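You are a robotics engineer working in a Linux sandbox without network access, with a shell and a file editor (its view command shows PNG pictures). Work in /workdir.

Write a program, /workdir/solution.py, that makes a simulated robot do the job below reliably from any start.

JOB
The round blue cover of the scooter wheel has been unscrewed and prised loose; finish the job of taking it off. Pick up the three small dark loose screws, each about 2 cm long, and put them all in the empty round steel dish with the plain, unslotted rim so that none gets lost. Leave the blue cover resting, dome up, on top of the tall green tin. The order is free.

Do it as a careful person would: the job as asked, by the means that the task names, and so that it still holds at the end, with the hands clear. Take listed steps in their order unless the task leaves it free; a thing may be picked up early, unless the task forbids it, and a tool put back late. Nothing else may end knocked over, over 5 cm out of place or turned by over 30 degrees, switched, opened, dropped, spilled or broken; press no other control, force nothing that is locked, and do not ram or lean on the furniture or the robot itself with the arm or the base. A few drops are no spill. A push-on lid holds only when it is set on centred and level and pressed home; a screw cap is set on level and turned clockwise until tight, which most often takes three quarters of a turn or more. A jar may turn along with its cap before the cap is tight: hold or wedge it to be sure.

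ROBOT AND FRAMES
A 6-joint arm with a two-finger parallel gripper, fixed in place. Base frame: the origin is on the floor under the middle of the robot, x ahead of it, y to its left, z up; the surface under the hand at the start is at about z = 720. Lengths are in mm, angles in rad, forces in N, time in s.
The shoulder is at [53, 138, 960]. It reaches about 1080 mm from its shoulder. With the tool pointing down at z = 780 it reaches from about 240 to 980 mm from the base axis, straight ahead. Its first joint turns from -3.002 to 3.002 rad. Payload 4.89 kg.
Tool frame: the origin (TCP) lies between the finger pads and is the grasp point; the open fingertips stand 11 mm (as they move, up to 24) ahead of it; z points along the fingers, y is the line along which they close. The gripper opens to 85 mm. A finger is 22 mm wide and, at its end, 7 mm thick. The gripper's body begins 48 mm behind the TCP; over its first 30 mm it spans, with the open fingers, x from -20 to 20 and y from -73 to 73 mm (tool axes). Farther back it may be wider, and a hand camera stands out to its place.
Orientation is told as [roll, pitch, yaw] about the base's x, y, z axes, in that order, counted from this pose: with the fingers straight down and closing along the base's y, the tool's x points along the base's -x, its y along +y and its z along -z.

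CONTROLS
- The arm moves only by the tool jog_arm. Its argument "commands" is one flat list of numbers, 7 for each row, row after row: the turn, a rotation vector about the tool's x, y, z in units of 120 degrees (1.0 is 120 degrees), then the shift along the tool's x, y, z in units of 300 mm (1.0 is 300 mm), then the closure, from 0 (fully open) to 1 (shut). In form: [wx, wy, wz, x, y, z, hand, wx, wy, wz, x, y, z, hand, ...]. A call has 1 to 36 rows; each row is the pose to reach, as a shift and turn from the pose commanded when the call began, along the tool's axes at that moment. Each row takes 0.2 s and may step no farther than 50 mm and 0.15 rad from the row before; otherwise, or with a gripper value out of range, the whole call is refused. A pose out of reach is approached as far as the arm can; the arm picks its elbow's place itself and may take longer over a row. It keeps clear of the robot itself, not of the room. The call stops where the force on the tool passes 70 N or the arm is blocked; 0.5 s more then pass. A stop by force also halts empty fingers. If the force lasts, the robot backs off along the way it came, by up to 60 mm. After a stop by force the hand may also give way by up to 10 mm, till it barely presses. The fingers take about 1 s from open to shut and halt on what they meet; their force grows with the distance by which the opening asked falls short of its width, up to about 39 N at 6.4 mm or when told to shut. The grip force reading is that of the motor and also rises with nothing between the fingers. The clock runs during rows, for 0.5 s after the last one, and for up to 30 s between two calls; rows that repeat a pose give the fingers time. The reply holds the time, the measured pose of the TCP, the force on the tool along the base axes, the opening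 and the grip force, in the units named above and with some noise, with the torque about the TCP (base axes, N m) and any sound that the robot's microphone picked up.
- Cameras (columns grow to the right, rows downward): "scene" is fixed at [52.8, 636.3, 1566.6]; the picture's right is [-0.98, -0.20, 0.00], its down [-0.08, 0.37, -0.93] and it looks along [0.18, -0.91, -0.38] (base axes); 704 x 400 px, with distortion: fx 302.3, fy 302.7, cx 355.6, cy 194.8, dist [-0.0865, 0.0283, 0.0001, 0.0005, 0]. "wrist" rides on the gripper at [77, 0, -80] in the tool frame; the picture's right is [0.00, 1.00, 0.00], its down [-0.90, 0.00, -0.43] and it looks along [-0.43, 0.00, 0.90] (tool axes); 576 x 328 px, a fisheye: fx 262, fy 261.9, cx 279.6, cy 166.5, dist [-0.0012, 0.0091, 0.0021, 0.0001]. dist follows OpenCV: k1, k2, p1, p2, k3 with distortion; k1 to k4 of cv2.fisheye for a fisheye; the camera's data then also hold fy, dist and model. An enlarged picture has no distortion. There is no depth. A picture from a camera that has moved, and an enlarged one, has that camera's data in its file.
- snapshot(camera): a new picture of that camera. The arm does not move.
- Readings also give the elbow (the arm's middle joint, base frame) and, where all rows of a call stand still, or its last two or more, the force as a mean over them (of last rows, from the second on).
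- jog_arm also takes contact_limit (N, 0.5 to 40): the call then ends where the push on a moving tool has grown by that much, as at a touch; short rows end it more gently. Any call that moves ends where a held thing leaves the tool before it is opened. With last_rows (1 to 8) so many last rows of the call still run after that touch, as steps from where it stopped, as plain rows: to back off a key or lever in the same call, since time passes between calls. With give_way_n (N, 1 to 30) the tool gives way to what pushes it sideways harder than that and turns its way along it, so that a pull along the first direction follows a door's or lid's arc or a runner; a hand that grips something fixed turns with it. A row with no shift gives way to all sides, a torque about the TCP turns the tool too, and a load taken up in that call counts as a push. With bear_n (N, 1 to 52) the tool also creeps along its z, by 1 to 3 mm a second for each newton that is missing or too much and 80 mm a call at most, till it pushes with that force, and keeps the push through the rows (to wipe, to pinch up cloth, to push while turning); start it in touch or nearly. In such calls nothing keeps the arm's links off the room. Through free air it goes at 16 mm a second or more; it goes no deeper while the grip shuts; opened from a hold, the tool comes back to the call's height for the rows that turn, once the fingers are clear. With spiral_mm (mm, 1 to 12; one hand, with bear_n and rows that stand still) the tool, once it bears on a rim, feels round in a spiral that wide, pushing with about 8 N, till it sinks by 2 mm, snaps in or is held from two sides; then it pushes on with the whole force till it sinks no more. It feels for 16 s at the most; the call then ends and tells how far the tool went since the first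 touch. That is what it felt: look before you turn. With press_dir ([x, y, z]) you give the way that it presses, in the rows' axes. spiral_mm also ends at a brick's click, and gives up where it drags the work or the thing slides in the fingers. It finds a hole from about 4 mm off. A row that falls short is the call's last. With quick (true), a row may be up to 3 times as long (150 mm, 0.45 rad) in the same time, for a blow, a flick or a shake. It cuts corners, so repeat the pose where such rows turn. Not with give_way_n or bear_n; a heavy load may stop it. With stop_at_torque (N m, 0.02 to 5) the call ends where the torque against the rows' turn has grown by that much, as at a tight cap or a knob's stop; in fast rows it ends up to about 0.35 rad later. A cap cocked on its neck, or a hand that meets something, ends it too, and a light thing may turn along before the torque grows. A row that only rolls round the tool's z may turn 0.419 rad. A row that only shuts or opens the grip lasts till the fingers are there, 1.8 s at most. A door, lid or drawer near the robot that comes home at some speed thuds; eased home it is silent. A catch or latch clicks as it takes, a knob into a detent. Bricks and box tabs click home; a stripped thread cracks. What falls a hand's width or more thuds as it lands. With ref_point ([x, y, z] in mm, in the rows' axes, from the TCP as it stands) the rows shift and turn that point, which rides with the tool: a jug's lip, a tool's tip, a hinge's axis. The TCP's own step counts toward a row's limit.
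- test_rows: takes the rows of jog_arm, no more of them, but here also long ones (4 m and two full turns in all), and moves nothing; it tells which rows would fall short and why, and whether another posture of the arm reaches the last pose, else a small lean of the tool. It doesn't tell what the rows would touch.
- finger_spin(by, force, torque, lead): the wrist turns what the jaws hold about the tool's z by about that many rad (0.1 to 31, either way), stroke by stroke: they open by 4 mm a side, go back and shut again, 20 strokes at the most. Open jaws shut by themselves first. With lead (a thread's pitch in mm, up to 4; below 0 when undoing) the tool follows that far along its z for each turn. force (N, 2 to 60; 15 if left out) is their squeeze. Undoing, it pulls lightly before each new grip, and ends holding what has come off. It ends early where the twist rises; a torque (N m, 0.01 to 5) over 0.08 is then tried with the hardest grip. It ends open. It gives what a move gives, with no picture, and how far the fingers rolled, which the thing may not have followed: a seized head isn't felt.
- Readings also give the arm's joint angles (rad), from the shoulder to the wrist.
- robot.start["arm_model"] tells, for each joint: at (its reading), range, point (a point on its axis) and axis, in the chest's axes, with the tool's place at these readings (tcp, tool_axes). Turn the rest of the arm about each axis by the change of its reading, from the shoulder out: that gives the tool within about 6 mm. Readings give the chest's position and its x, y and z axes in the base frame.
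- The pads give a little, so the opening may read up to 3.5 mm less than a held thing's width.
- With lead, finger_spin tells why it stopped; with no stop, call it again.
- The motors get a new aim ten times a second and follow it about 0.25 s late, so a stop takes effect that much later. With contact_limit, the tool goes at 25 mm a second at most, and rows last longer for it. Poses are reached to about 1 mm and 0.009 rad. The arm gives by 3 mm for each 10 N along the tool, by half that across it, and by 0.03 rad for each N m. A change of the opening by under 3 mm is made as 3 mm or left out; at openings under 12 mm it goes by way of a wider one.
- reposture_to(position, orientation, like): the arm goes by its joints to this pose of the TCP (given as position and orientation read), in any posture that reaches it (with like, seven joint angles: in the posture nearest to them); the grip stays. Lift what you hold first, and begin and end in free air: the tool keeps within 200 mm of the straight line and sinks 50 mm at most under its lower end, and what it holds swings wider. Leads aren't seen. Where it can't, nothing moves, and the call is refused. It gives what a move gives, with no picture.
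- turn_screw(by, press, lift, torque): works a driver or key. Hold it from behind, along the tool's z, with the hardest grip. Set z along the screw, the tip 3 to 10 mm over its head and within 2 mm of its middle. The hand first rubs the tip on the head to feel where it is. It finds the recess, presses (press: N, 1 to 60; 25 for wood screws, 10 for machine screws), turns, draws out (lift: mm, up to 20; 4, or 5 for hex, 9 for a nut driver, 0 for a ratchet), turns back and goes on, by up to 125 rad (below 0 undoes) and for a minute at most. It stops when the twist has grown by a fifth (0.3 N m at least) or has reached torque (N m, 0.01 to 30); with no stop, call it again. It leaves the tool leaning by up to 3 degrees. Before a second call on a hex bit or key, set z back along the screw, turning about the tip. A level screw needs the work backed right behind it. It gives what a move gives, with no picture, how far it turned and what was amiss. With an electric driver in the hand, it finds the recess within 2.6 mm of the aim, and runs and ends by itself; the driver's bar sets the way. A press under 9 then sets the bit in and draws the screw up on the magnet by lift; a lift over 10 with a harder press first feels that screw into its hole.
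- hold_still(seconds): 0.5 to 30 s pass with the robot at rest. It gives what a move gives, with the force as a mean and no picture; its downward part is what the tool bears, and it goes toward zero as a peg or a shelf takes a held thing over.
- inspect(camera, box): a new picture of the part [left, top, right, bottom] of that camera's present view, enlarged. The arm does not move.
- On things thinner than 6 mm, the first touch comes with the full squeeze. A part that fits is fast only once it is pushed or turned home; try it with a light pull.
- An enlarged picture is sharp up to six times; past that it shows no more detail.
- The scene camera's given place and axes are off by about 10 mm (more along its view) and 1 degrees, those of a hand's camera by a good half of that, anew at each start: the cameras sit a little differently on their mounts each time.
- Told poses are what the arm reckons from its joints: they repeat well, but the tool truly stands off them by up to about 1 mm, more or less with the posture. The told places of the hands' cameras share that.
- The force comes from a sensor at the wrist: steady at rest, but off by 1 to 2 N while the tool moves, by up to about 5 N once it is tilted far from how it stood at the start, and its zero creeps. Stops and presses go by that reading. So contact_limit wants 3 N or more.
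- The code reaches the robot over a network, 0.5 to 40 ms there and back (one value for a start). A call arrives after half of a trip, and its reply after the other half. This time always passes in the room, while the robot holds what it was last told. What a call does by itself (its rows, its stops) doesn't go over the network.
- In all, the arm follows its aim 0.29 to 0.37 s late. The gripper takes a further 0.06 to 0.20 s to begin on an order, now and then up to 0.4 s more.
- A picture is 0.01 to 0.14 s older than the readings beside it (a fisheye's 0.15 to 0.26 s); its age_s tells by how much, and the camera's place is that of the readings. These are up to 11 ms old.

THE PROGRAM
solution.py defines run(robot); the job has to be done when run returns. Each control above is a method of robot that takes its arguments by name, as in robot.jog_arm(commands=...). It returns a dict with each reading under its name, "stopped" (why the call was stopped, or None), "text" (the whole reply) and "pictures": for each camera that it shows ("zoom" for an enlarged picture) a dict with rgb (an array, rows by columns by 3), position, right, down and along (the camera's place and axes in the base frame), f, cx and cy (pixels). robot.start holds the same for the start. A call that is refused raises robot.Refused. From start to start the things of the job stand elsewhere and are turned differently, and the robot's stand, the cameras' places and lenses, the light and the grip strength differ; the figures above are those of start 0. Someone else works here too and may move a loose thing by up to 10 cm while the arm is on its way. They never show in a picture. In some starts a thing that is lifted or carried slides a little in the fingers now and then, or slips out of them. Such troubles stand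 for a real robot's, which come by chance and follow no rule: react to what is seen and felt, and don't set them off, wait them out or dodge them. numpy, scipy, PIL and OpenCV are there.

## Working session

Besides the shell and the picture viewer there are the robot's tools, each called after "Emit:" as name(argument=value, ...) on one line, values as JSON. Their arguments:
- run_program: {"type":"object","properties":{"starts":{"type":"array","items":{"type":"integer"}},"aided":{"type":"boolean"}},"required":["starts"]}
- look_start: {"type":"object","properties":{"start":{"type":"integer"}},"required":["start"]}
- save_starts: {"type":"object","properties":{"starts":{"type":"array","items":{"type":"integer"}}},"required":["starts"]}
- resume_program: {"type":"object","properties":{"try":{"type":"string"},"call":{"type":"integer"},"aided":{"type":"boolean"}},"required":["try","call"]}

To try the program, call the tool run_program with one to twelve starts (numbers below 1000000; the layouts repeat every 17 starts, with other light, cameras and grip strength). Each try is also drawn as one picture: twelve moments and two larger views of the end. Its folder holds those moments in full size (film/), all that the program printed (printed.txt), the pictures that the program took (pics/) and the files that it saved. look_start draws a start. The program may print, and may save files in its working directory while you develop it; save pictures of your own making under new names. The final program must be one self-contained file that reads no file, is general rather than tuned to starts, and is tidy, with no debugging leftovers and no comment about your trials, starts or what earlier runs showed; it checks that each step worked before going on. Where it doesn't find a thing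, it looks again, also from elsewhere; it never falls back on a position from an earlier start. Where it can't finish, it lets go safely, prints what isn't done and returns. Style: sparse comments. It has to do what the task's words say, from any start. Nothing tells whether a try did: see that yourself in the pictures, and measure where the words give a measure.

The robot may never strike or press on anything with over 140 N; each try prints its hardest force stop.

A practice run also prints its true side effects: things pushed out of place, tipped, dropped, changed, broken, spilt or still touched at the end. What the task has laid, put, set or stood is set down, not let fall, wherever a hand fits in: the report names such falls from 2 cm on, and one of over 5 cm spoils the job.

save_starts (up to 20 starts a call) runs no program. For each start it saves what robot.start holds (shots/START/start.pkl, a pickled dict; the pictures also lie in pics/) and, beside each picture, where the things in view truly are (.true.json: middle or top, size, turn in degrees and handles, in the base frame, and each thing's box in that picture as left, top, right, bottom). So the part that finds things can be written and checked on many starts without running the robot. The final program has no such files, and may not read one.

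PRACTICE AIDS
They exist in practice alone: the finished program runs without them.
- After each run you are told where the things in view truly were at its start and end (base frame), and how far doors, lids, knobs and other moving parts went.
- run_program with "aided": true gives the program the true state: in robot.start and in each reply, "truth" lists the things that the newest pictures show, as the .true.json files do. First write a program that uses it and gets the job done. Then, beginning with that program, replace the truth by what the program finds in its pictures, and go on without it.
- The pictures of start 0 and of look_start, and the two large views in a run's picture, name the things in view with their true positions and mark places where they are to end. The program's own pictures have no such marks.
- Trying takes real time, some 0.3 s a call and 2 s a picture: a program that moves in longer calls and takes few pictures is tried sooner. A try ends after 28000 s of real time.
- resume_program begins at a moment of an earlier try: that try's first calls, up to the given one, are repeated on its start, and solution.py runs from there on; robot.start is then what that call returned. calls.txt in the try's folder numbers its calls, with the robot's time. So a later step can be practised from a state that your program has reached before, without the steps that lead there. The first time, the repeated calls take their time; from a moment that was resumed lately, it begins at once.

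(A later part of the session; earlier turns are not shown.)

```bash
cd /workdir && cat core.py
```

```text
"""Put the three cover screws into the steel dish and rest the wheel cover on the green tin."""
import itertools

import cv2
import numpy as np
from scipy import ndimage, optimize
from scipy.spatial import cKDTree
from scipy.spatial.transform import Rotation as Rot

UP = np.array([0.0, 0.0, 1.0])
DOWN = np.diag([-1.0, 1.0, -1.0])
FULL_GAP = 85.0
BENCH_HEIGHT = 720.0
SCREW_COUNT = 3

# Round things as (radius, height) profiles, in mm.
DISH = ((75.0, 42.0), (63.5, 14.0))
COVER = ((134.5, 0.0), (133.5, 2.0), (64.0, 17.3), (40.0, 20.0), (5.0, 21.5))
TIN = ((74.7, 0.0), (74.7, 178.0))
HEAD = ((5.9, 15.8), (6.0, 17.4), (5.2, 18.8), (3.0, 19.9))
SHANK = ((2.6, 0.0), (2.9, 0.7), (2.9, 15.8))
TYRE_RING, TYRE_TUBE = 170.0, 47.0

# The cover is pinched at this radius and height, with the fingers sloped like its flange.
PINCH_RADIUS, PINCH_HEIGHT, FLANGE_SLOPE = 123.0, 3.0, 0.07
SEAT_DEPTH = 7.0

# Viewpoints over the bench: TCP, then yaw, pitch and roll of the hand.
SURVEY = (
    ((620, 0, 1100), (1.1, 0.0, 0.0)),
    ((620, 0, 1100), (0.0, 0.3, 0.0)),
    ((620, 0, 1100), (-1.1, 0.0, 0.0)),
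    ((600, -250, 1100), (-0.3, 0.1, -0.4)),
    ((520, -560, 1110), (-0.5, 0.0, 0.0)),
    ((560, -280, 1110), (0.0, 0.0, 0.0)),
    ((720, -120, 1080), (0.0, -0.2, 0.35)),
    ((740, 130, 1100), (0.0, -0.2, -0.3)),
    ((780, 30, 1060), (0.0, -0.25, 0.0)),
)
WORK_LOW, WORK_HIGH = (380.0, -950.0), (1130.0, 450.0)
SIDE_POSTURE = (-0.4, 0.4, 0.0, 2.3, 1.2, -2.0, 1.5)


class Trouble(Exception):
    """A step did not work."""


# ---------------------------------------------------------------- geometry

def unit(v):
    return v / np.linalg.norm(v, axis=-1, keepdims=True)


def turn(rotvec):
    return Rot.from_rotvec(rotvec).as_matrix()


def toward(heading):
    return np.array([np.cos(heading), np.sin(heading), 0.0])


def outward(point):
    return toward(np.arctan2(point[1], point[0]))


def apart(a, b):
    return float(np.hypot(a[0] - b[0], a[1] - b[1]))


def hand_down(yaw=0.0, lean=0.0, way=UP):
    """Fingers down, turned by yaw, their tips then leaned toward a level direction."""
    return turn(lean * np.cross(way, UP)) @ turn(yaw * UP) @ DOWN


def hand_level(heading, normal=UP):
    """Fingers toward the heading, sloped to pinch the flange of a cover with this normal."""
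    inward = unit(np.cross(toward(heading - np.pi / 2), -normal))
    z = inward * np.cos(FLANGE_SLOPE) + normal * np.sin(FLANGE_SLOPE)
    x = unit(np.cross(z, normal))
    return np.column_stack([x, np.cross(z, x), z])


def frame_on(axis):
    a = unit(np.cross(axis, np.eye(3)[np.argmin(abs(axis))]))
    return a, np.cross(axis, a)


def solid(profile, base, axis=UP, n=48):
    """Points on a body of revolution."""
    a, b = frame_on(axis)
    t = np.arange(n) * 2 * np.pi / n
    ring = np.cos(t)[:, None] * a + np.sin(t)[:, None] * b
    return np.concatenate([base + r * ring + h * axis for r, h in profile])


def plane_grid(low, high, step, z=0.0):
    x, y = np.meshgrid(np.arange(low[0], high[0], step), np.arange(low[1], high[1], step), indexing='ij')
    return np.stack([x, y, np.full_like(x, z)], -1)


def finger_reach(gap):
    """How far the fingertips stand ahead of the TCP at this opening."""
    return 24.0 - 13.0 * (max(gap, 0.0) / FULL_GAP) ** 2.5


def fingertips(gap):
    """Corners of the fingertips in the tool frame."""
    return np.array(list(itertools.product((-11, 11), (-gap / 2 - 7, gap / 2 + 7), [finger_reach(gap)])))


def hand_spheres(gap):
    """The gripper, camera and wrist as rows of (x, y, z, radius) in the tool frame."""
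    half, tip = gap / 2, finger_reach(gap)
    finger = [(x, half + 3.5 + (z > 20) * 2, tip - z, 4 + (z > 20) * 2) for x in (-7.5, 0, 7.5) for z in (4, 12, 22, 32)]
    finger += [(0, half + 12, tip - 47, 14), (0, half + 18, tip - 66, 18), (0, half / 2 + 28, -68, 22)]
    body = [(0, 0, z, 43) for z in range(-95, -300, -35)] + [(77, 0, -86, 26), (50, 0, -105, 25)]
    return np.array(finger + [(x, -y, z, r) for x, y, z, r in finger] + body, float)


def between(start, end, n):
    """n poses on the straight way from one pose to another, the first left out."""
    (p, R), (q, S) = start, end
    w = Rot.from_matrix(R.T @ S).as_rotvec()
    return [(p + (q - p) * t, R @ turn(w * t)) for t in np.arange(1, n + 1) / n]


# ---------------------------------------------------------------- pictures

class View:
    """A picture of the hand camera with its projection, corrected for the mount's error."""

    def __init__(self, pic, tcp, tool, gap, mount):
        self.pic, self.tcp, self.tool, self.gap = pic, tcp, tool, gap
        self.rgb = np.ascontiguousarray(pic['rgb'])
        self.h, self.w = self.rgb.shape[:2]
        self.f = np.array([pic['f'], pic.get('fy', pic['f'])], float)
        self.c = np.array([pic['cx'], pic['cy']], float) - 0.5
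        self.fisheye = pic.get('model') == 'fisheye'
        self.k = np.array(pic.get('dist', np.zeros(4)), float)
        self.set_mount(mount)
        self.clear = self._clear_pixels()

    def set_mount(self, mount):
        told = np.column_stack([self.pic['right'], self.pic['down'], self.pic['along']])
        self.axes = turn(self.tool @ mount[3:]) @ told
        self.pos = self.pic['position'] + self.tool @ mount[:3]

    def _clear_pixels(self):
        """Mask of what is neither gripper nor the lens's dark border."""
        mask = np.ones((self.h, self.w), np.uint8)
        half, tip = self.gap / 2, finger_reach(self.gap)
        boxes = (((-13, 13), (half - 1.5, half + 10), (tip - 42, tip + 2)),
                 ((-14, 14), (half - 1.5, half + 17), (tip - 50, tip - 22)),
                 ((-20, 20), (half - 6, half + 31), (tip - 70, tip - 46)),
                 ((-20, 20), (0, 70), (-75, -50)))
        for side, box in itertools.product((-1, 1), boxes):
            grid = np.array(list(itertools.product(*[np.linspace(*span, 4) for span in box])))
            uv = self.project(self.tcp + grid * [1, side, 1] @ self.tool.T)
            cv2.fillConvexPoly(mask, cv2.convexHull(np.int32(np.clip(uv, -2e4, 2e4))), 0)
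        if self.fisheye:
            v, u = np.mgrid[:self.h, :self.w]
            mask[np.hypot(u - self.c[0], v - self.c[1]) > 0.485 * self.w] = 0
        mask[[0, -1]] = mask[:, [0, -1]] = 0
        return mask

    def _radius(self, t):
        k, t2 = self.k, t * t
        return t * (1 + t2 * (k[0] + t2 * (k[1] + t2 * (k[2] + t2 * k[3]))))

    def project(self, points):
        d = (points - self.pos) @ self.axes
        if self.fisheye:
            r = np.hypot(d[..., 0], d[..., 1]) + 1e-9
            scale = self._radius(np.minimum(np.arctan2(r, d[..., 2]), 1.7)) / r
        else:
            scale = 1 / np.maximum(d[..., 2], 1e-3)
        return d[..., :2] * scale[..., None] * self.f + self.c

    def local_rays(self, uv):
        m = (uv - self.c) / self.f
        if not self.fisheye:
            return unit(np.concatenate([m, np.ones_like(m[..., :1])], -1))
        r = np.linalg.norm(m, axis=-1, keepdims=True) + 1e-9
        t = r.copy()
        for _ in range(5):
            t += r - self._radius(t)
        return np.concatenate([m / r * np.sin(t), np.cos(t)], -1)

    def shows(self, point):
        return bool(sample(self.clear, self.project(point)[None, None])[0, 0])


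def sample(image, uv):
    uv = np.float32(uv)
    return cv2.remap(image, uv[..., 0], uv[..., 1], cv2.INTER_LINEAR)


def smooth(image, sigma):
    return cv2.GaussianBlur(np.float32(image), (0, 0), sigma)


def square(n):
    return np.ones((n, n), np.uint8)


def edge_field(image, blur, soft):
    """Edges as doubled-angle vectors whose length saturates at 1, whatever the lighting."""
    log = smooth(np.log(image + 10.0), blur)
    gx, gy = (cv2.Sobel(log, cv2.CV_32F, *d, scale=0.125) for d in ((1, 0), (0, 1)))
    gx, gy = (np.dstack([g.mean(-1), 3 * (g[..., 0] - g[..., 2])]) for g in (gx, gy))
    energy = (gx * gx + gy * gy).sum(-1) + soft ** 2
    return np.dstack([(gx * gx - gy * gy).sum(-1) / energy, 2 * (gx * gy).sum(-1) / energy])


# ---------------------------------------------------------------- the room

def meet(a, da, b, db):
    """Nearest approach of ray pairs: point, angular miss, both ranges, sine of the parallax."""
    n, d = np.cross(da, db), b - a
    s = np.linalg.norm(n, axis=1) + 1e-9
    ta, tb = np.sum(np.cross(d, db) * n, 1) / s ** 2, np.sum(np.cross(d, da) * n, 1) / s ** 2
    return a + da * ta[:, None], np.sum(d * n, 1) / s / (np.hypot(ta, tb) + 1e-9), ta, tb, s


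def calibrate(views):
    """The error of the camera's mount and a cloud of points, from features shared by the views."""
    sift = cv2.SIFT_create(2000, contrastThreshold=0.02, enable_precise_upscale=True)
    features = []
    for view in views:
        big = cv2.resize(view.rgb, None, fx=2, fy=2, interpolation=cv2.INTER_CUBIC)
        grey = cv2.createCLAHE(2.0, (8, 5)).apply(cv2.cvtColor(big, cv2.COLOR_RGB2GRAY))
        keys, desc = sift.detectAndCompute(grey, cv2.resize(view.clear, None, fx=2, fy=2))
        if len(keys) > 20:
            uv = np.array([k.pt for k in keys]) / 2 - 0.25
            features.append((view, view.local_rays(uv), np.sqrt(desc / desc.sum(1, keepdims=True))))
    pairs = []
    for (a, ra, da), (b, rb, db) in itertools.combinations(features, 2):
        likeness = da @ db.T
        second, first = (1 - np.partition(likeness, -2, axis=1)[:, -2:]).T
        unique = first < 0.64 * second
        ra, rb = ra[unique], rb[likeness.argmax(1)[unique]]
        _, miss, ta, tb, s = meet(a.pos, ra @ a.axes.T, b.pos, rb @ b.axes.T)
        ok = (abs(miss) < 0.06) & (np.minimum(ta, tb) > 150) & (np.maximum(ta, tb) < 800) & (s > 0.1)
        pairs.append((a, ra[ok], b, rb[ok]))
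    if sum(len(pair[1]) for pair in pairs) < 200:
        raise Trouble('the pictures share too few features')
    scale = np.array([1, 1, 1, 0.002, 0.002, 0.002])

    def triangulate(x):
        for view in views:
            view.set_mount(x * scale)
        met = [meet(a.pos, ra @ a.axes.T, b.pos, rb @ b.axes.T) for a, ra, b, rb in pairs]
        return np.concatenate([m[0] for m in met]), 1000 * np.concatenate([m[1] for m in met])

    x = np.zeros(6)
    for spread in (12, 4, 1.5):
        x = optimize.least_squares(lambda x: triangulate(x)[1], x, loss='cauchy', f_scale=spread).x
    points, miss = triangulate(x)
    points = points[abs(miss) < 3]
    return x * scale, points[cKDTree(points).query(points, 4)[0][:, -1] < 22]


def surface_points(views, table):
    """Points on top of things, where the views look alike at one height."""
    grid = plane_grid(WORK_LOW, WORK_HIGH, 4.5)
    images = [np.dstack([smooth(np.log(view.rgb + 12.0), 1.0), np.float32(view.clear)]) for view in views]
    heights = table + np.arange(0, 290, 6.5)
    likeness = []
    for z in heights:
        grid[..., 2] = z
        total = squares = weight = weights = 0.0
        for view, image in zip(views, images):
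            flat = sample(image, view.project(grid))
            w = (flat[..., 3] > 0.99) * np.float32(np.clip(unit(view.pos - grid)[..., 2] - 0.35, 0, 1))
            detail = flat[..., :3] - smooth(flat[..., :3], 2.3)
            detail *= (w / np.sqrt(smooth((detail ** 2).sum(-1), 1.4) + 2e-4))[..., None]
            total, squares = total + detail, squares + (detail ** 2).sum(-1)
            weight, weights = weight + w, weights + w * w
        likeness.append(smooth(((total ** 2).sum(-1) - squares) / (weight ** 2 - weights + 0.3), 1.8))
    grid[..., 2] = heights[np.argmax(likeness, 0)]
    return grid[np.max(likeness, 0) > 0.3]


def commonest_level(z):
    counts, edges = np.histogram(z, np.arange(z.min() - 5, z.max() + 6))
    level = edges[ndimage.gaussian_filter1d(counts * 1.0, 1.5).argmax()]
    for _ in range(6):
        level = np.median(z[abs(z - level) < 6])
    return float(level)


def find_wheel(cloud, table):
    """Middle of the tyre that lies on the bench."""
    high = cloud[abs(cloud[:, 2] - table - 1.7 * TYRE_TUBE) < 0.45 * TYRE_TUBE]

    def off_tyre(xy):
        ring = np.hypot(*(high[:, :2] - xy).T) - TYRE_RING
        return np.hypot(ring, high[:, 2] - table - TYRE_TUBE) - TYRE_TUBE

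    spots = plane_grid(WORK_LOW, WORK_HIGH, 12.0)[..., :2].reshape(-1, 2)
    xy = max(spots, key=lambda xy: np.sum(abs(off_tyre(xy)) < 6))
    return np.r_[optimize.least_squares(off_tyre, xy, loss='cauchy', f_scale=2).x, table]


class Room:
    """The bench's level, the raised board's level and the fixed things that stand in the way."""

    def __init__(self, views, cloud):
        low = abs(cloud[:, 2] - BENCH_HEIGHT) < 40
        if low.sum() < 30:
            raise Trouble('the bench is not in sight')
        self.table = commonest_level(cloud[low, 2])
        self.front = np.percentile(cloud[abs(cloud[:, 2] - self.table) < 4, 0], 0.5) - 10
        self.wheel = find_wheel(cloud, self.table)
        self.cloud = cloud
        dense = surface_points(views, self.table)
        points = np.vstack([cloud, dense[cKDTree(cloud).query(dense)[0] < 35]])
        points = points[(points[:, 2] > self.table + 15) & (points[:, 0] > self.front)]
        points = points[np.hypot(*(points - self.wheel)[:, :2].T) > TYRE_RING + TYRE_TUBE + 25]
        raised = cloud[(cloud[:, 2] > self.table + 60) & (np.hypot(*(cloud - self.wheel)[:, :2].T) > 240), 2]
        self.levels = ([commonest_level(raised)] if len(raised) > 30 else []) + [self.table]
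        tube = [(TYRE_RING + TYRE_TUBE * np.cos(t), TYRE_TUBE * (1 + np.sin(t))) for t in np.linspace(-0.9, 2.6, 36)]
        hub = [(r, 1.8 * TYRE_TUBE) for r in np.arange(5, 130, 12)]
        self.points = np.vstack([points, solid(tube + hub, self.wheel, n=240)])

    def forget(self, centre, radius):
        """Drop the points of a loose thing, which is tracked by its own model."""
        loose = np.hypot(*(self.points - centre)[:, :2].T) < radius
        tyre = np.hypot(*(self.points - self.wheel)[:, :2].T) < TYRE_RING + TYRE_TUBE + 1
        self.points = self.points[tyre | ~loose]


class Obstacles:
    def __init__(self, *clouds):
        self.tree = cKDTree(np.vstack(clouds))

    def clearance(self, poses, gap):
        spheres = hand_spheres(gap)
        centres = np.array([p + spheres[:, :3] @ R.T for p, R in poses])
        return float((self.tree.query(centres, distance_upper_bound=120)[0] - spheres[:, 3]).min())


# ---------------------------------------------------------------- the dish, the cover and the tin

def find_dish(views, table, low, high):
    """The foot of the round dish with a plain rim and a blank floor, or None."""
    step, pad = 2.0, 90
    v, u = np.mgrid[-42:43, -42:43] * step
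    rho, phi = np.hypot(u, v), np.arctan2(v, u)
    total = weight = 0.0
    for view, (radius, height) in itertools.product(views, DISH):
        grid = plane_grid(np.subtract(low, pad), np.add(high, pad), step, table + height)
        uv = view.project(grid)
        flat = sample(smooth(view.rgb, max(0.5, 0.4 * step * view.f[0] / (view.pos[2] - table))), uv)
< truncated lines 356-392 >
..._EXTERNAL, cv2.CHAIN_APPROX_NONE)[0]:
        if cv2.contourArea(contour) > 9 * 500:
            uv = (contour[::8, 0] + 0.5) / 3 - 0.5
            uv = uv[free[tuple(np.int32(np.round(uv)).T[::-1])] > 0]
            if len(uv) > 30:
                found.append((view, view.local_rays(uv) @ view.axes.T))
    return found


def outline_error(view, rays, points):
    """How far (mm) each ray passes outside the convex outline of the points."""
    d = points - view.pos
    along = unit(unit(d).mean(0))
    across = np.column_stack(frame_on(along))
    flat = d @ across / np.maximum(d @ along, 1.0)[:, None]
    hull = flat[cv2.convexHull(np.float32(flat), returnPoints=False)[:, 0]]
    normal = unit((np.roll(hull, -1, 0) - hull) @ [[0, -1], [1, 0]])
    cos = np.maximum(rays @ along, 0.1)
    beyond = (rays @ across / cos[:, None]) @ normal.T - np.sum(normal * hull, 1)
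    return np.linalg.norm(d.mean(0)) * cos * beyond.max(1)


def fit_outlines(patches, model, x, spreads=(20, 5, 1.2), prior=0.01):
    """Parameters that lay the model's silhouette on the patches, starting from x."""
    first = np.array(x, float)

    def errors(step):
        points = model(first + step)
        return np.concatenate([outline_error(*patch, points) for patch in patches] + [step * prior])

    step = np.zeros(len(first))
    for spread in spreads:
        step = optimize.least_squares(errors, step, loss='cauchy', f_scale=spread, max_nfev=25).x
    return first + step


def find_by_outline(views, colour, model, guess):
    """The model's parameters that most of the coloured outlines agree on, or None."""
    patches = [patch for view in views for patch in outlines(view, colour)]

    def agreeing(x, tolerance):
        points = model(x)
        return [p for p in patches if np.median(abs(outline_error(*p, points))) < tolerance]

    def support(x):
        return sum(np.sum(abs(outline_error(*p, model(x))) < 2.5) for p in agreeing(x, 3.5))

    fits = []
    for view, rays in sorted(patches, key=lambda p: -len(p[1]))[:6]:
        if any(np.median(abs(outline_error(view, rays, model(x)))) < 3.5 for x in fits):
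            continue
        ray = unit(rays.mean(0))
        if ray[2] < -0.12:
            x = fit_outlines([(view, rays)], model, guess(view.pos, ray), (20, 5), 0.1)
            for tolerance in (40, 6):
                x = fit_outlines(agreeing(x, tolerance) or [(view, rays)], model, x)
            fits.append(x)
    best = max(fits, key=support, default=None)
    note(colour, best, None if best is None else (support(best), len(agreeing(best, 3.5)), len(views)))
    if best is None or support(best) < 70 or len(agreeing(best, 3.5)) < min(2, len(views)):
        return None
    return best


class Cover:
    """The cover by the middle of its rim and its normal."""

    def __init__(self, x):
        self.centre = np.array(x[:3], float)
        self.normal = unit(np.array([x[3] / 100, x[4] / 100, 1.0]))
        self.tilt = float(np.arccos(self.normal[2]))

    @staticmethod
    def silhouette(x):
        cover = Cover(x)
        return solid(COVER, cover.centre, cover.normal)

    def points(self):
        radii, heights = np.array(COVER[::-1]).T
        return solid([(r, np.interp(r, radii, heights)) for r in np.arange(4, 135, 10)], self.centre, self.normal, 90)

    def pinch(self, heading):
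        """The hand's pose that pinches the rim, pointing toward the heading."""
        R = hand_level(heading, self.normal)
        return self.centre - PINCH_RADIUS * np.cross(self.normal, R[:, 0]) + PINCH_HEIGHT * self.normal, R


def find_cover(views, height):
    x = find_by_outline(views, 'blue', Cover.silhouette, lambda eye, ray: np.r_[eye + ray * (height - eye[2]) / ray[2], 0, 0])
    return None if x is None else Cover(x)


def find_tin(views, table):
    """The foot of the upright green tin, or None."""
    middle = table + TIN[1][1] / 2
    xy = find_by_outline(views, 'green', lambda xy: solid(TIN, np.r_[xy, table]),
                         lambda eye, ray: (eye + ray * (middle - eye[2]) / ray[2])[:2])
    return None if xy is None else np.r_[xy, table]


# ---------------------------------------------------------------- the screws

class Screw:
    """A screw on a level surface: standing on its tip, or lying with its head toward a heading."""

    def __init__(self, xy, level, heading=None, score=0.0):
        self.level, self.heading, self.score = level, heading, score
        self.standing = heading is None
        self.centre = np.array([xy[0], xy[1], level + (10.0 if self.standing else 4.6)])
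        self.axis = UP if self.standing else unit(toward(heading) + 0.192 * UP)

    def points(self, part=HEAD + SHANK, n=8):
        return solid(part, self.centre - 10 * self.axis, self.axis, n)

    def outline(self, view):
        """Pixels along the silhouette, and its normals there."""
        hulls = [cv2.convexHull(np.float32(view.project(self.points(part, 20))))[:, 0] for part in (HEAD, SHANK)]
        points, normals = [], []
        for hull, other, count in zip(hulls, hulls[::-1], (30, 32)):
            side = np.roll(hull, -1, 0) - hull
            length = np.linalg.norm(side, axis=1)
            ends = np.cumsum(length)
            at = (np.arange(count) + 0.5) / count * ends[-1]
            i = np.searchsorted(ends, at)
            p = hull[i] + side[i] * (1 - (ends[i] - at) / length[i])[:, None]
            edge = np.roll(other, -1, 0) - other
            outside = ((p[:, None] - other) * edge[:, ::-1] * [1, -1]).sum(-1).max(1) > 0
            points.append(p[outside])
            normals.append(unit(side[i][outside] @ [[0, -1], [1, 0]]))
        return np.concatenate(points), np.concatenate(normals)


def fit_screw(views, xy, level, reach=6.0):
    """The screw within reach of xy whose silhouette lies best on the edges in the views."""
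    spot, half = np.array([xy[0], xy[1], level + 8.0]), 96
    v, u = np.mgrid[-half:half, -half:half]
    patches = []
    for view in views:
        if view.shows(spot) and np.linalg.norm(spot - view.pos) < 560:
            uv = view.project(spot)
            zoom = 3 / np.linalg.norm(view.project(spot + view.axes[:, 0]) - uv)
            where = np.dstack([u, v]) / zoom + uv
            patch = sample(smooth(view.rgb, max(0.3, 0.4 / zoom)), where)
            log, seen = np.log(patch.mean(-1) + 10), sample(view.clear, where)[..., None]
            fields = [np.dstack([edge_field(patch, s, 0.05 / s), smooth(log, s)]) * seen for s in (2.2, 1.0)]
            patches.append((view, uv, zoom, fields))

    def best_near(xy, heading, reach, step, fine):
        screw = Screw(xy, level, heading)
        shifts = plane_grid((-reach, -reach), (reach + step / 2,) * 2, step).reshape(-1, 3)
        scores = np.zeros(len(shifts))
        for view, uv, zoom, fields in patches:
            points, normals = screw.outline(view)
            moved = view.project(screw.centre + shifts) - view.project(screw.centre)
            at = (points - uv + moved[:, None]) * zoom + half
            edge, outer, inner = (sample(fields[fine], at + d * normals) for d in (0, 4, -4))
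            nx, ny = normals.T
            aligned = edge[..., 0] * (nx * nx - ny * ny) + edge[..., 1] * 2 * nx * ny
            scores += np.mean(0.7 * aligned + 0.3 * np.tanh(4 * (outer - inner)[..., 2]), 1) / len(patches)
        return Screw(screw.centre + shifts[scores.argmax()], level, heading, float(scores.max()))

    def best(screws):
        return max(screws, key=lambda screw: screw.score)

    standing = best_near(xy, None, reach, 0.75, 0)
    lying = best(best_near(xy, heading, reach, 0.75, 0) for heading in np.arange(24) * np.pi / 12)
    return best([best_near(standing.centre, None, 1.0, 0.2, 1)]
                + [best_near(lying.centre, lying.heading + d, 1.0, 0.2, 1) for d in np.linspace(-0.15, 0.15, 5)])


def dark_spots(views, level, low, high):
    """Places on a level where the views agree on a screw-sized dark patch, likeliest first."""
    ring = np.int32(np.round([16 * toward(a)[:2] for a in np.arange(12) * np.pi / 6]))
    maps = []
    for height in (5.0, 15.0):
        grid = plane_grid(np.subtract(low, 20), np.add(high, 20), 1.0, level + height)
        total = count = 0.0
        for view in views:
            uv = view.project(grid)
            log = smooth(np.log(sample(view.rgb, uv)[..., :2].mean(-1) + 10), 2.0)
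            around = np.sort([np.roll(log, shift, (0, 1)) for shift in ring], 0)
            seen = cv2.erode(sample(view.clear, uv), square(15)) * (np.linalg.norm(grid - view.pos, axis=-1) < 560)
            total, count = total + seen * np.minimum(around[:6].mean(0) - log, 0.9), count + seen
        maps.append(total / np.maximum(count, min(2, len(views))))
    blob = smooth(np.max(maps, 0), 2.0)
    peaks = np.argwhere(((blob > 0.1) & (blob == cv2.dilate(blob, square(13))))[20:-20, 20:-20]) + 20
    return grid[tuple(peaks[np.argsort(-blob[tuple(peaks.T)])].T)][:, :2]


def find_screws(views, level, low, high, wanted, least, reach=6.0):
    """Screws on a level that score at least so much, at places that wanted() accepts, best first."""
    spots = [xy for xy in dark_spots(views, level, low, high) if wanted(xy)][:24]
    screws = []
    for screw in sorted((fit_screw(views, xy, level, reach) for xy in spots), key=lambda s: -s.score):
        if screw.score > least and all(apart(screw.centre, other.centre) > 13 for other in screws):
            screws.append(screw)
    note('screws', level, [(s.centre[:2], s.score) for s in screws])
    return screws


# ---------------------------------------------------------------- the arm

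class Arm:
    def __init__(self, robot):
        self.robot = robot
        self.mount = np.zeros(6)
        self.asked_gap = FULL_GAP
        self._read(robot.start)
        self.view = View(robot.start['pictures']['wrist'], self.p, self.R, self.gap, self.mount)
        model = robot.start['arm_model']
        chest, axes = np.array(robot.start['chest position']), np.array(robot.start['chest axes'])
        self.zero = np.array(model['at'])
        self.lowest, self.highest = np.array(model['range']).T
        self.joints = np.flatnonzero(self.highest > self.lowest)
        self.pivots, self.axes = np.array(model['point']) @ axes + chest, np.array(model['axis']) @ axes
        self.tip = np.array(model['tcp']) @ axes + chest, (np.array(model['tool_axes']) @ axes).T

    def _read(self, reply):
        self.p = np.array(reply['position'], float)
        self.R = Rot.from_euler('xyz', reply['orientation']).as_matrix() @ DOWN
        self.q = np.array(reply['joint angles'], float)
        self.gap = reply['finger_gap']
        self.stopped = reply['stopped']

    @property
    def pose(self):
        return self.p, self.R

    def solve(self, p, R, seed=None, margin=0.08):
        """Joint angles for a pose, near the seed and that far from the joints' ends, or None."""
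        q = np.array(self.q if seed is None else seed, float)
        low, high = self.lowest + margin, self.highest - margin
        low[3] = max(low[3], 0.3)
        for _ in range(40):
            turned, shift, pivots, axes = np.eye(3), np.zeros(3), [], []
            steps = turn(self.axes * (q - self.zero)[:, None])
            for i in self.joints:
                pivots.append(turned @ self.pivots[i] + shift)
                axes.append(turned @ self.axes[i])
                turned = turned @ steps[i]
                shift = pivots[-1] - turned @ self.pivots[i]
            tcp = turned @ self.tip[0] + shift
            error = np.r_[p - tcp, 300 * Rot.from_matrix(R @ (turned @ self.tip[1]).T).as_rotvec()]
            if np.linalg.norm(error) < 0.5:
                return q
            J = np.vstack([np.cross(axes, tcp - np.array(pivots)).T, 300 * np.array(axes).T])
            step = np.linalg.solve(J.T @ J + 50 * np.eye(len(self.joints)), J.T @ error)
            q[self.joints] = np.clip((q[self.joints] + step * min(1, 0.4 / abs(step).max())), low[self.joints], high[self.joints])
        return None

    def _rows(self, poses):
        closure = 1 - self.asked_gap / FULL_GAP
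        return [float(v) for p, R in poses for v in
                (*Rot.from_matrix(self.R.T @ R).as_rotvec() / np.radians(120), *self.R.T @ (p - self.p) / 300, closure)]

    def _way(self, p, R, step):
        angle = Rot.from_matrix(self.R.T @ R).magnitude()
        return between(self.pose, (p, R), int(max(np.linalg.norm(p - self.p) / step, angle / (0.003 * max(step, 15)))) + 1)

    def move(self, p, R=None, step=40.0, touch=None):
        """Go straight to a pose and settle, or stop at a touch of so many N. True if the pose was reached."""
        p, R = np.array(p, float), self.R if R is None else R
        way = self._way(p, R, step) + [(p, R)] * 2
        extra = {} if touch is None else {'contact_limit': touch}
        for first in range(0, len(way), 36):
            part = way[first:first + 36]
            self._read(self.robot.jog_arm(commands=self._rows(part), **extra))
            if self.stopped or np.linalg.norm(self.p - part[-1][0]) > 8:
                note('short', p, self.p, self.stopped)
                return False
        return True

    def can_pass(self, *poses):
        """Whether the arm can go through these poses without meeting itself or a joint's end."""
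        way = [pose for a, b in zip((self.pose,) + poses, poses) for pose in between(a, b, 8)]
        try:
            return 'short' not in self.robot.test_rows(commands=self._rows(way))['text']
        except self.robot.Refused:
            return False

    def reposture(self, p, R, q):
        angles = Rot.from_matrix(R @ DOWN).as_euler('xyz')
        try:
            self._read(self.robot.reposture_to(position=p.tolist(), orientation=angles.tolist(), like=q.tolist()))
        except self.robot.Refused as refusal:
            note('refused', refusal)
            return False
        return np.linalg.norm(self.p - p) < 8

    def grip(self, gap):
        self.asked_gap = gap
        for _ in range(2):
            self._read(self.robot.jog_arm(commands=self._rows([self.pose])))
            if gap == 0 or abs(self.gap - gap) < 4:
                break

    def look(self):
        picture = self.robot.snapshot(camera='wrist')['pictures']['wrist']
        self.view = View(picture, self.p, self.R, self.gap, self.mount)
        return self.view

    def zoom(self, point, radius):
        """An enlarged view of a ball round the point."""
        view = self.view
        local = view.tcp + view.tool @ self.R.T @ (point - self.p)
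        half = int(np.clip(view.f[0] * radius / np.linalg.norm(local - view.pos), 30, view.h // 2 - 1))
        u, v = np.int32(np.clip(view.project(local), half, np.array([view.w, view.h]) - half)).tolist()
        picture = self.robot.inspect(camera='wrist', box=[u - half, v - half, u + half, v + half])['pictures']['zoom']
        return View(picture, self.p, self.R, self.gap, self.mount)
```

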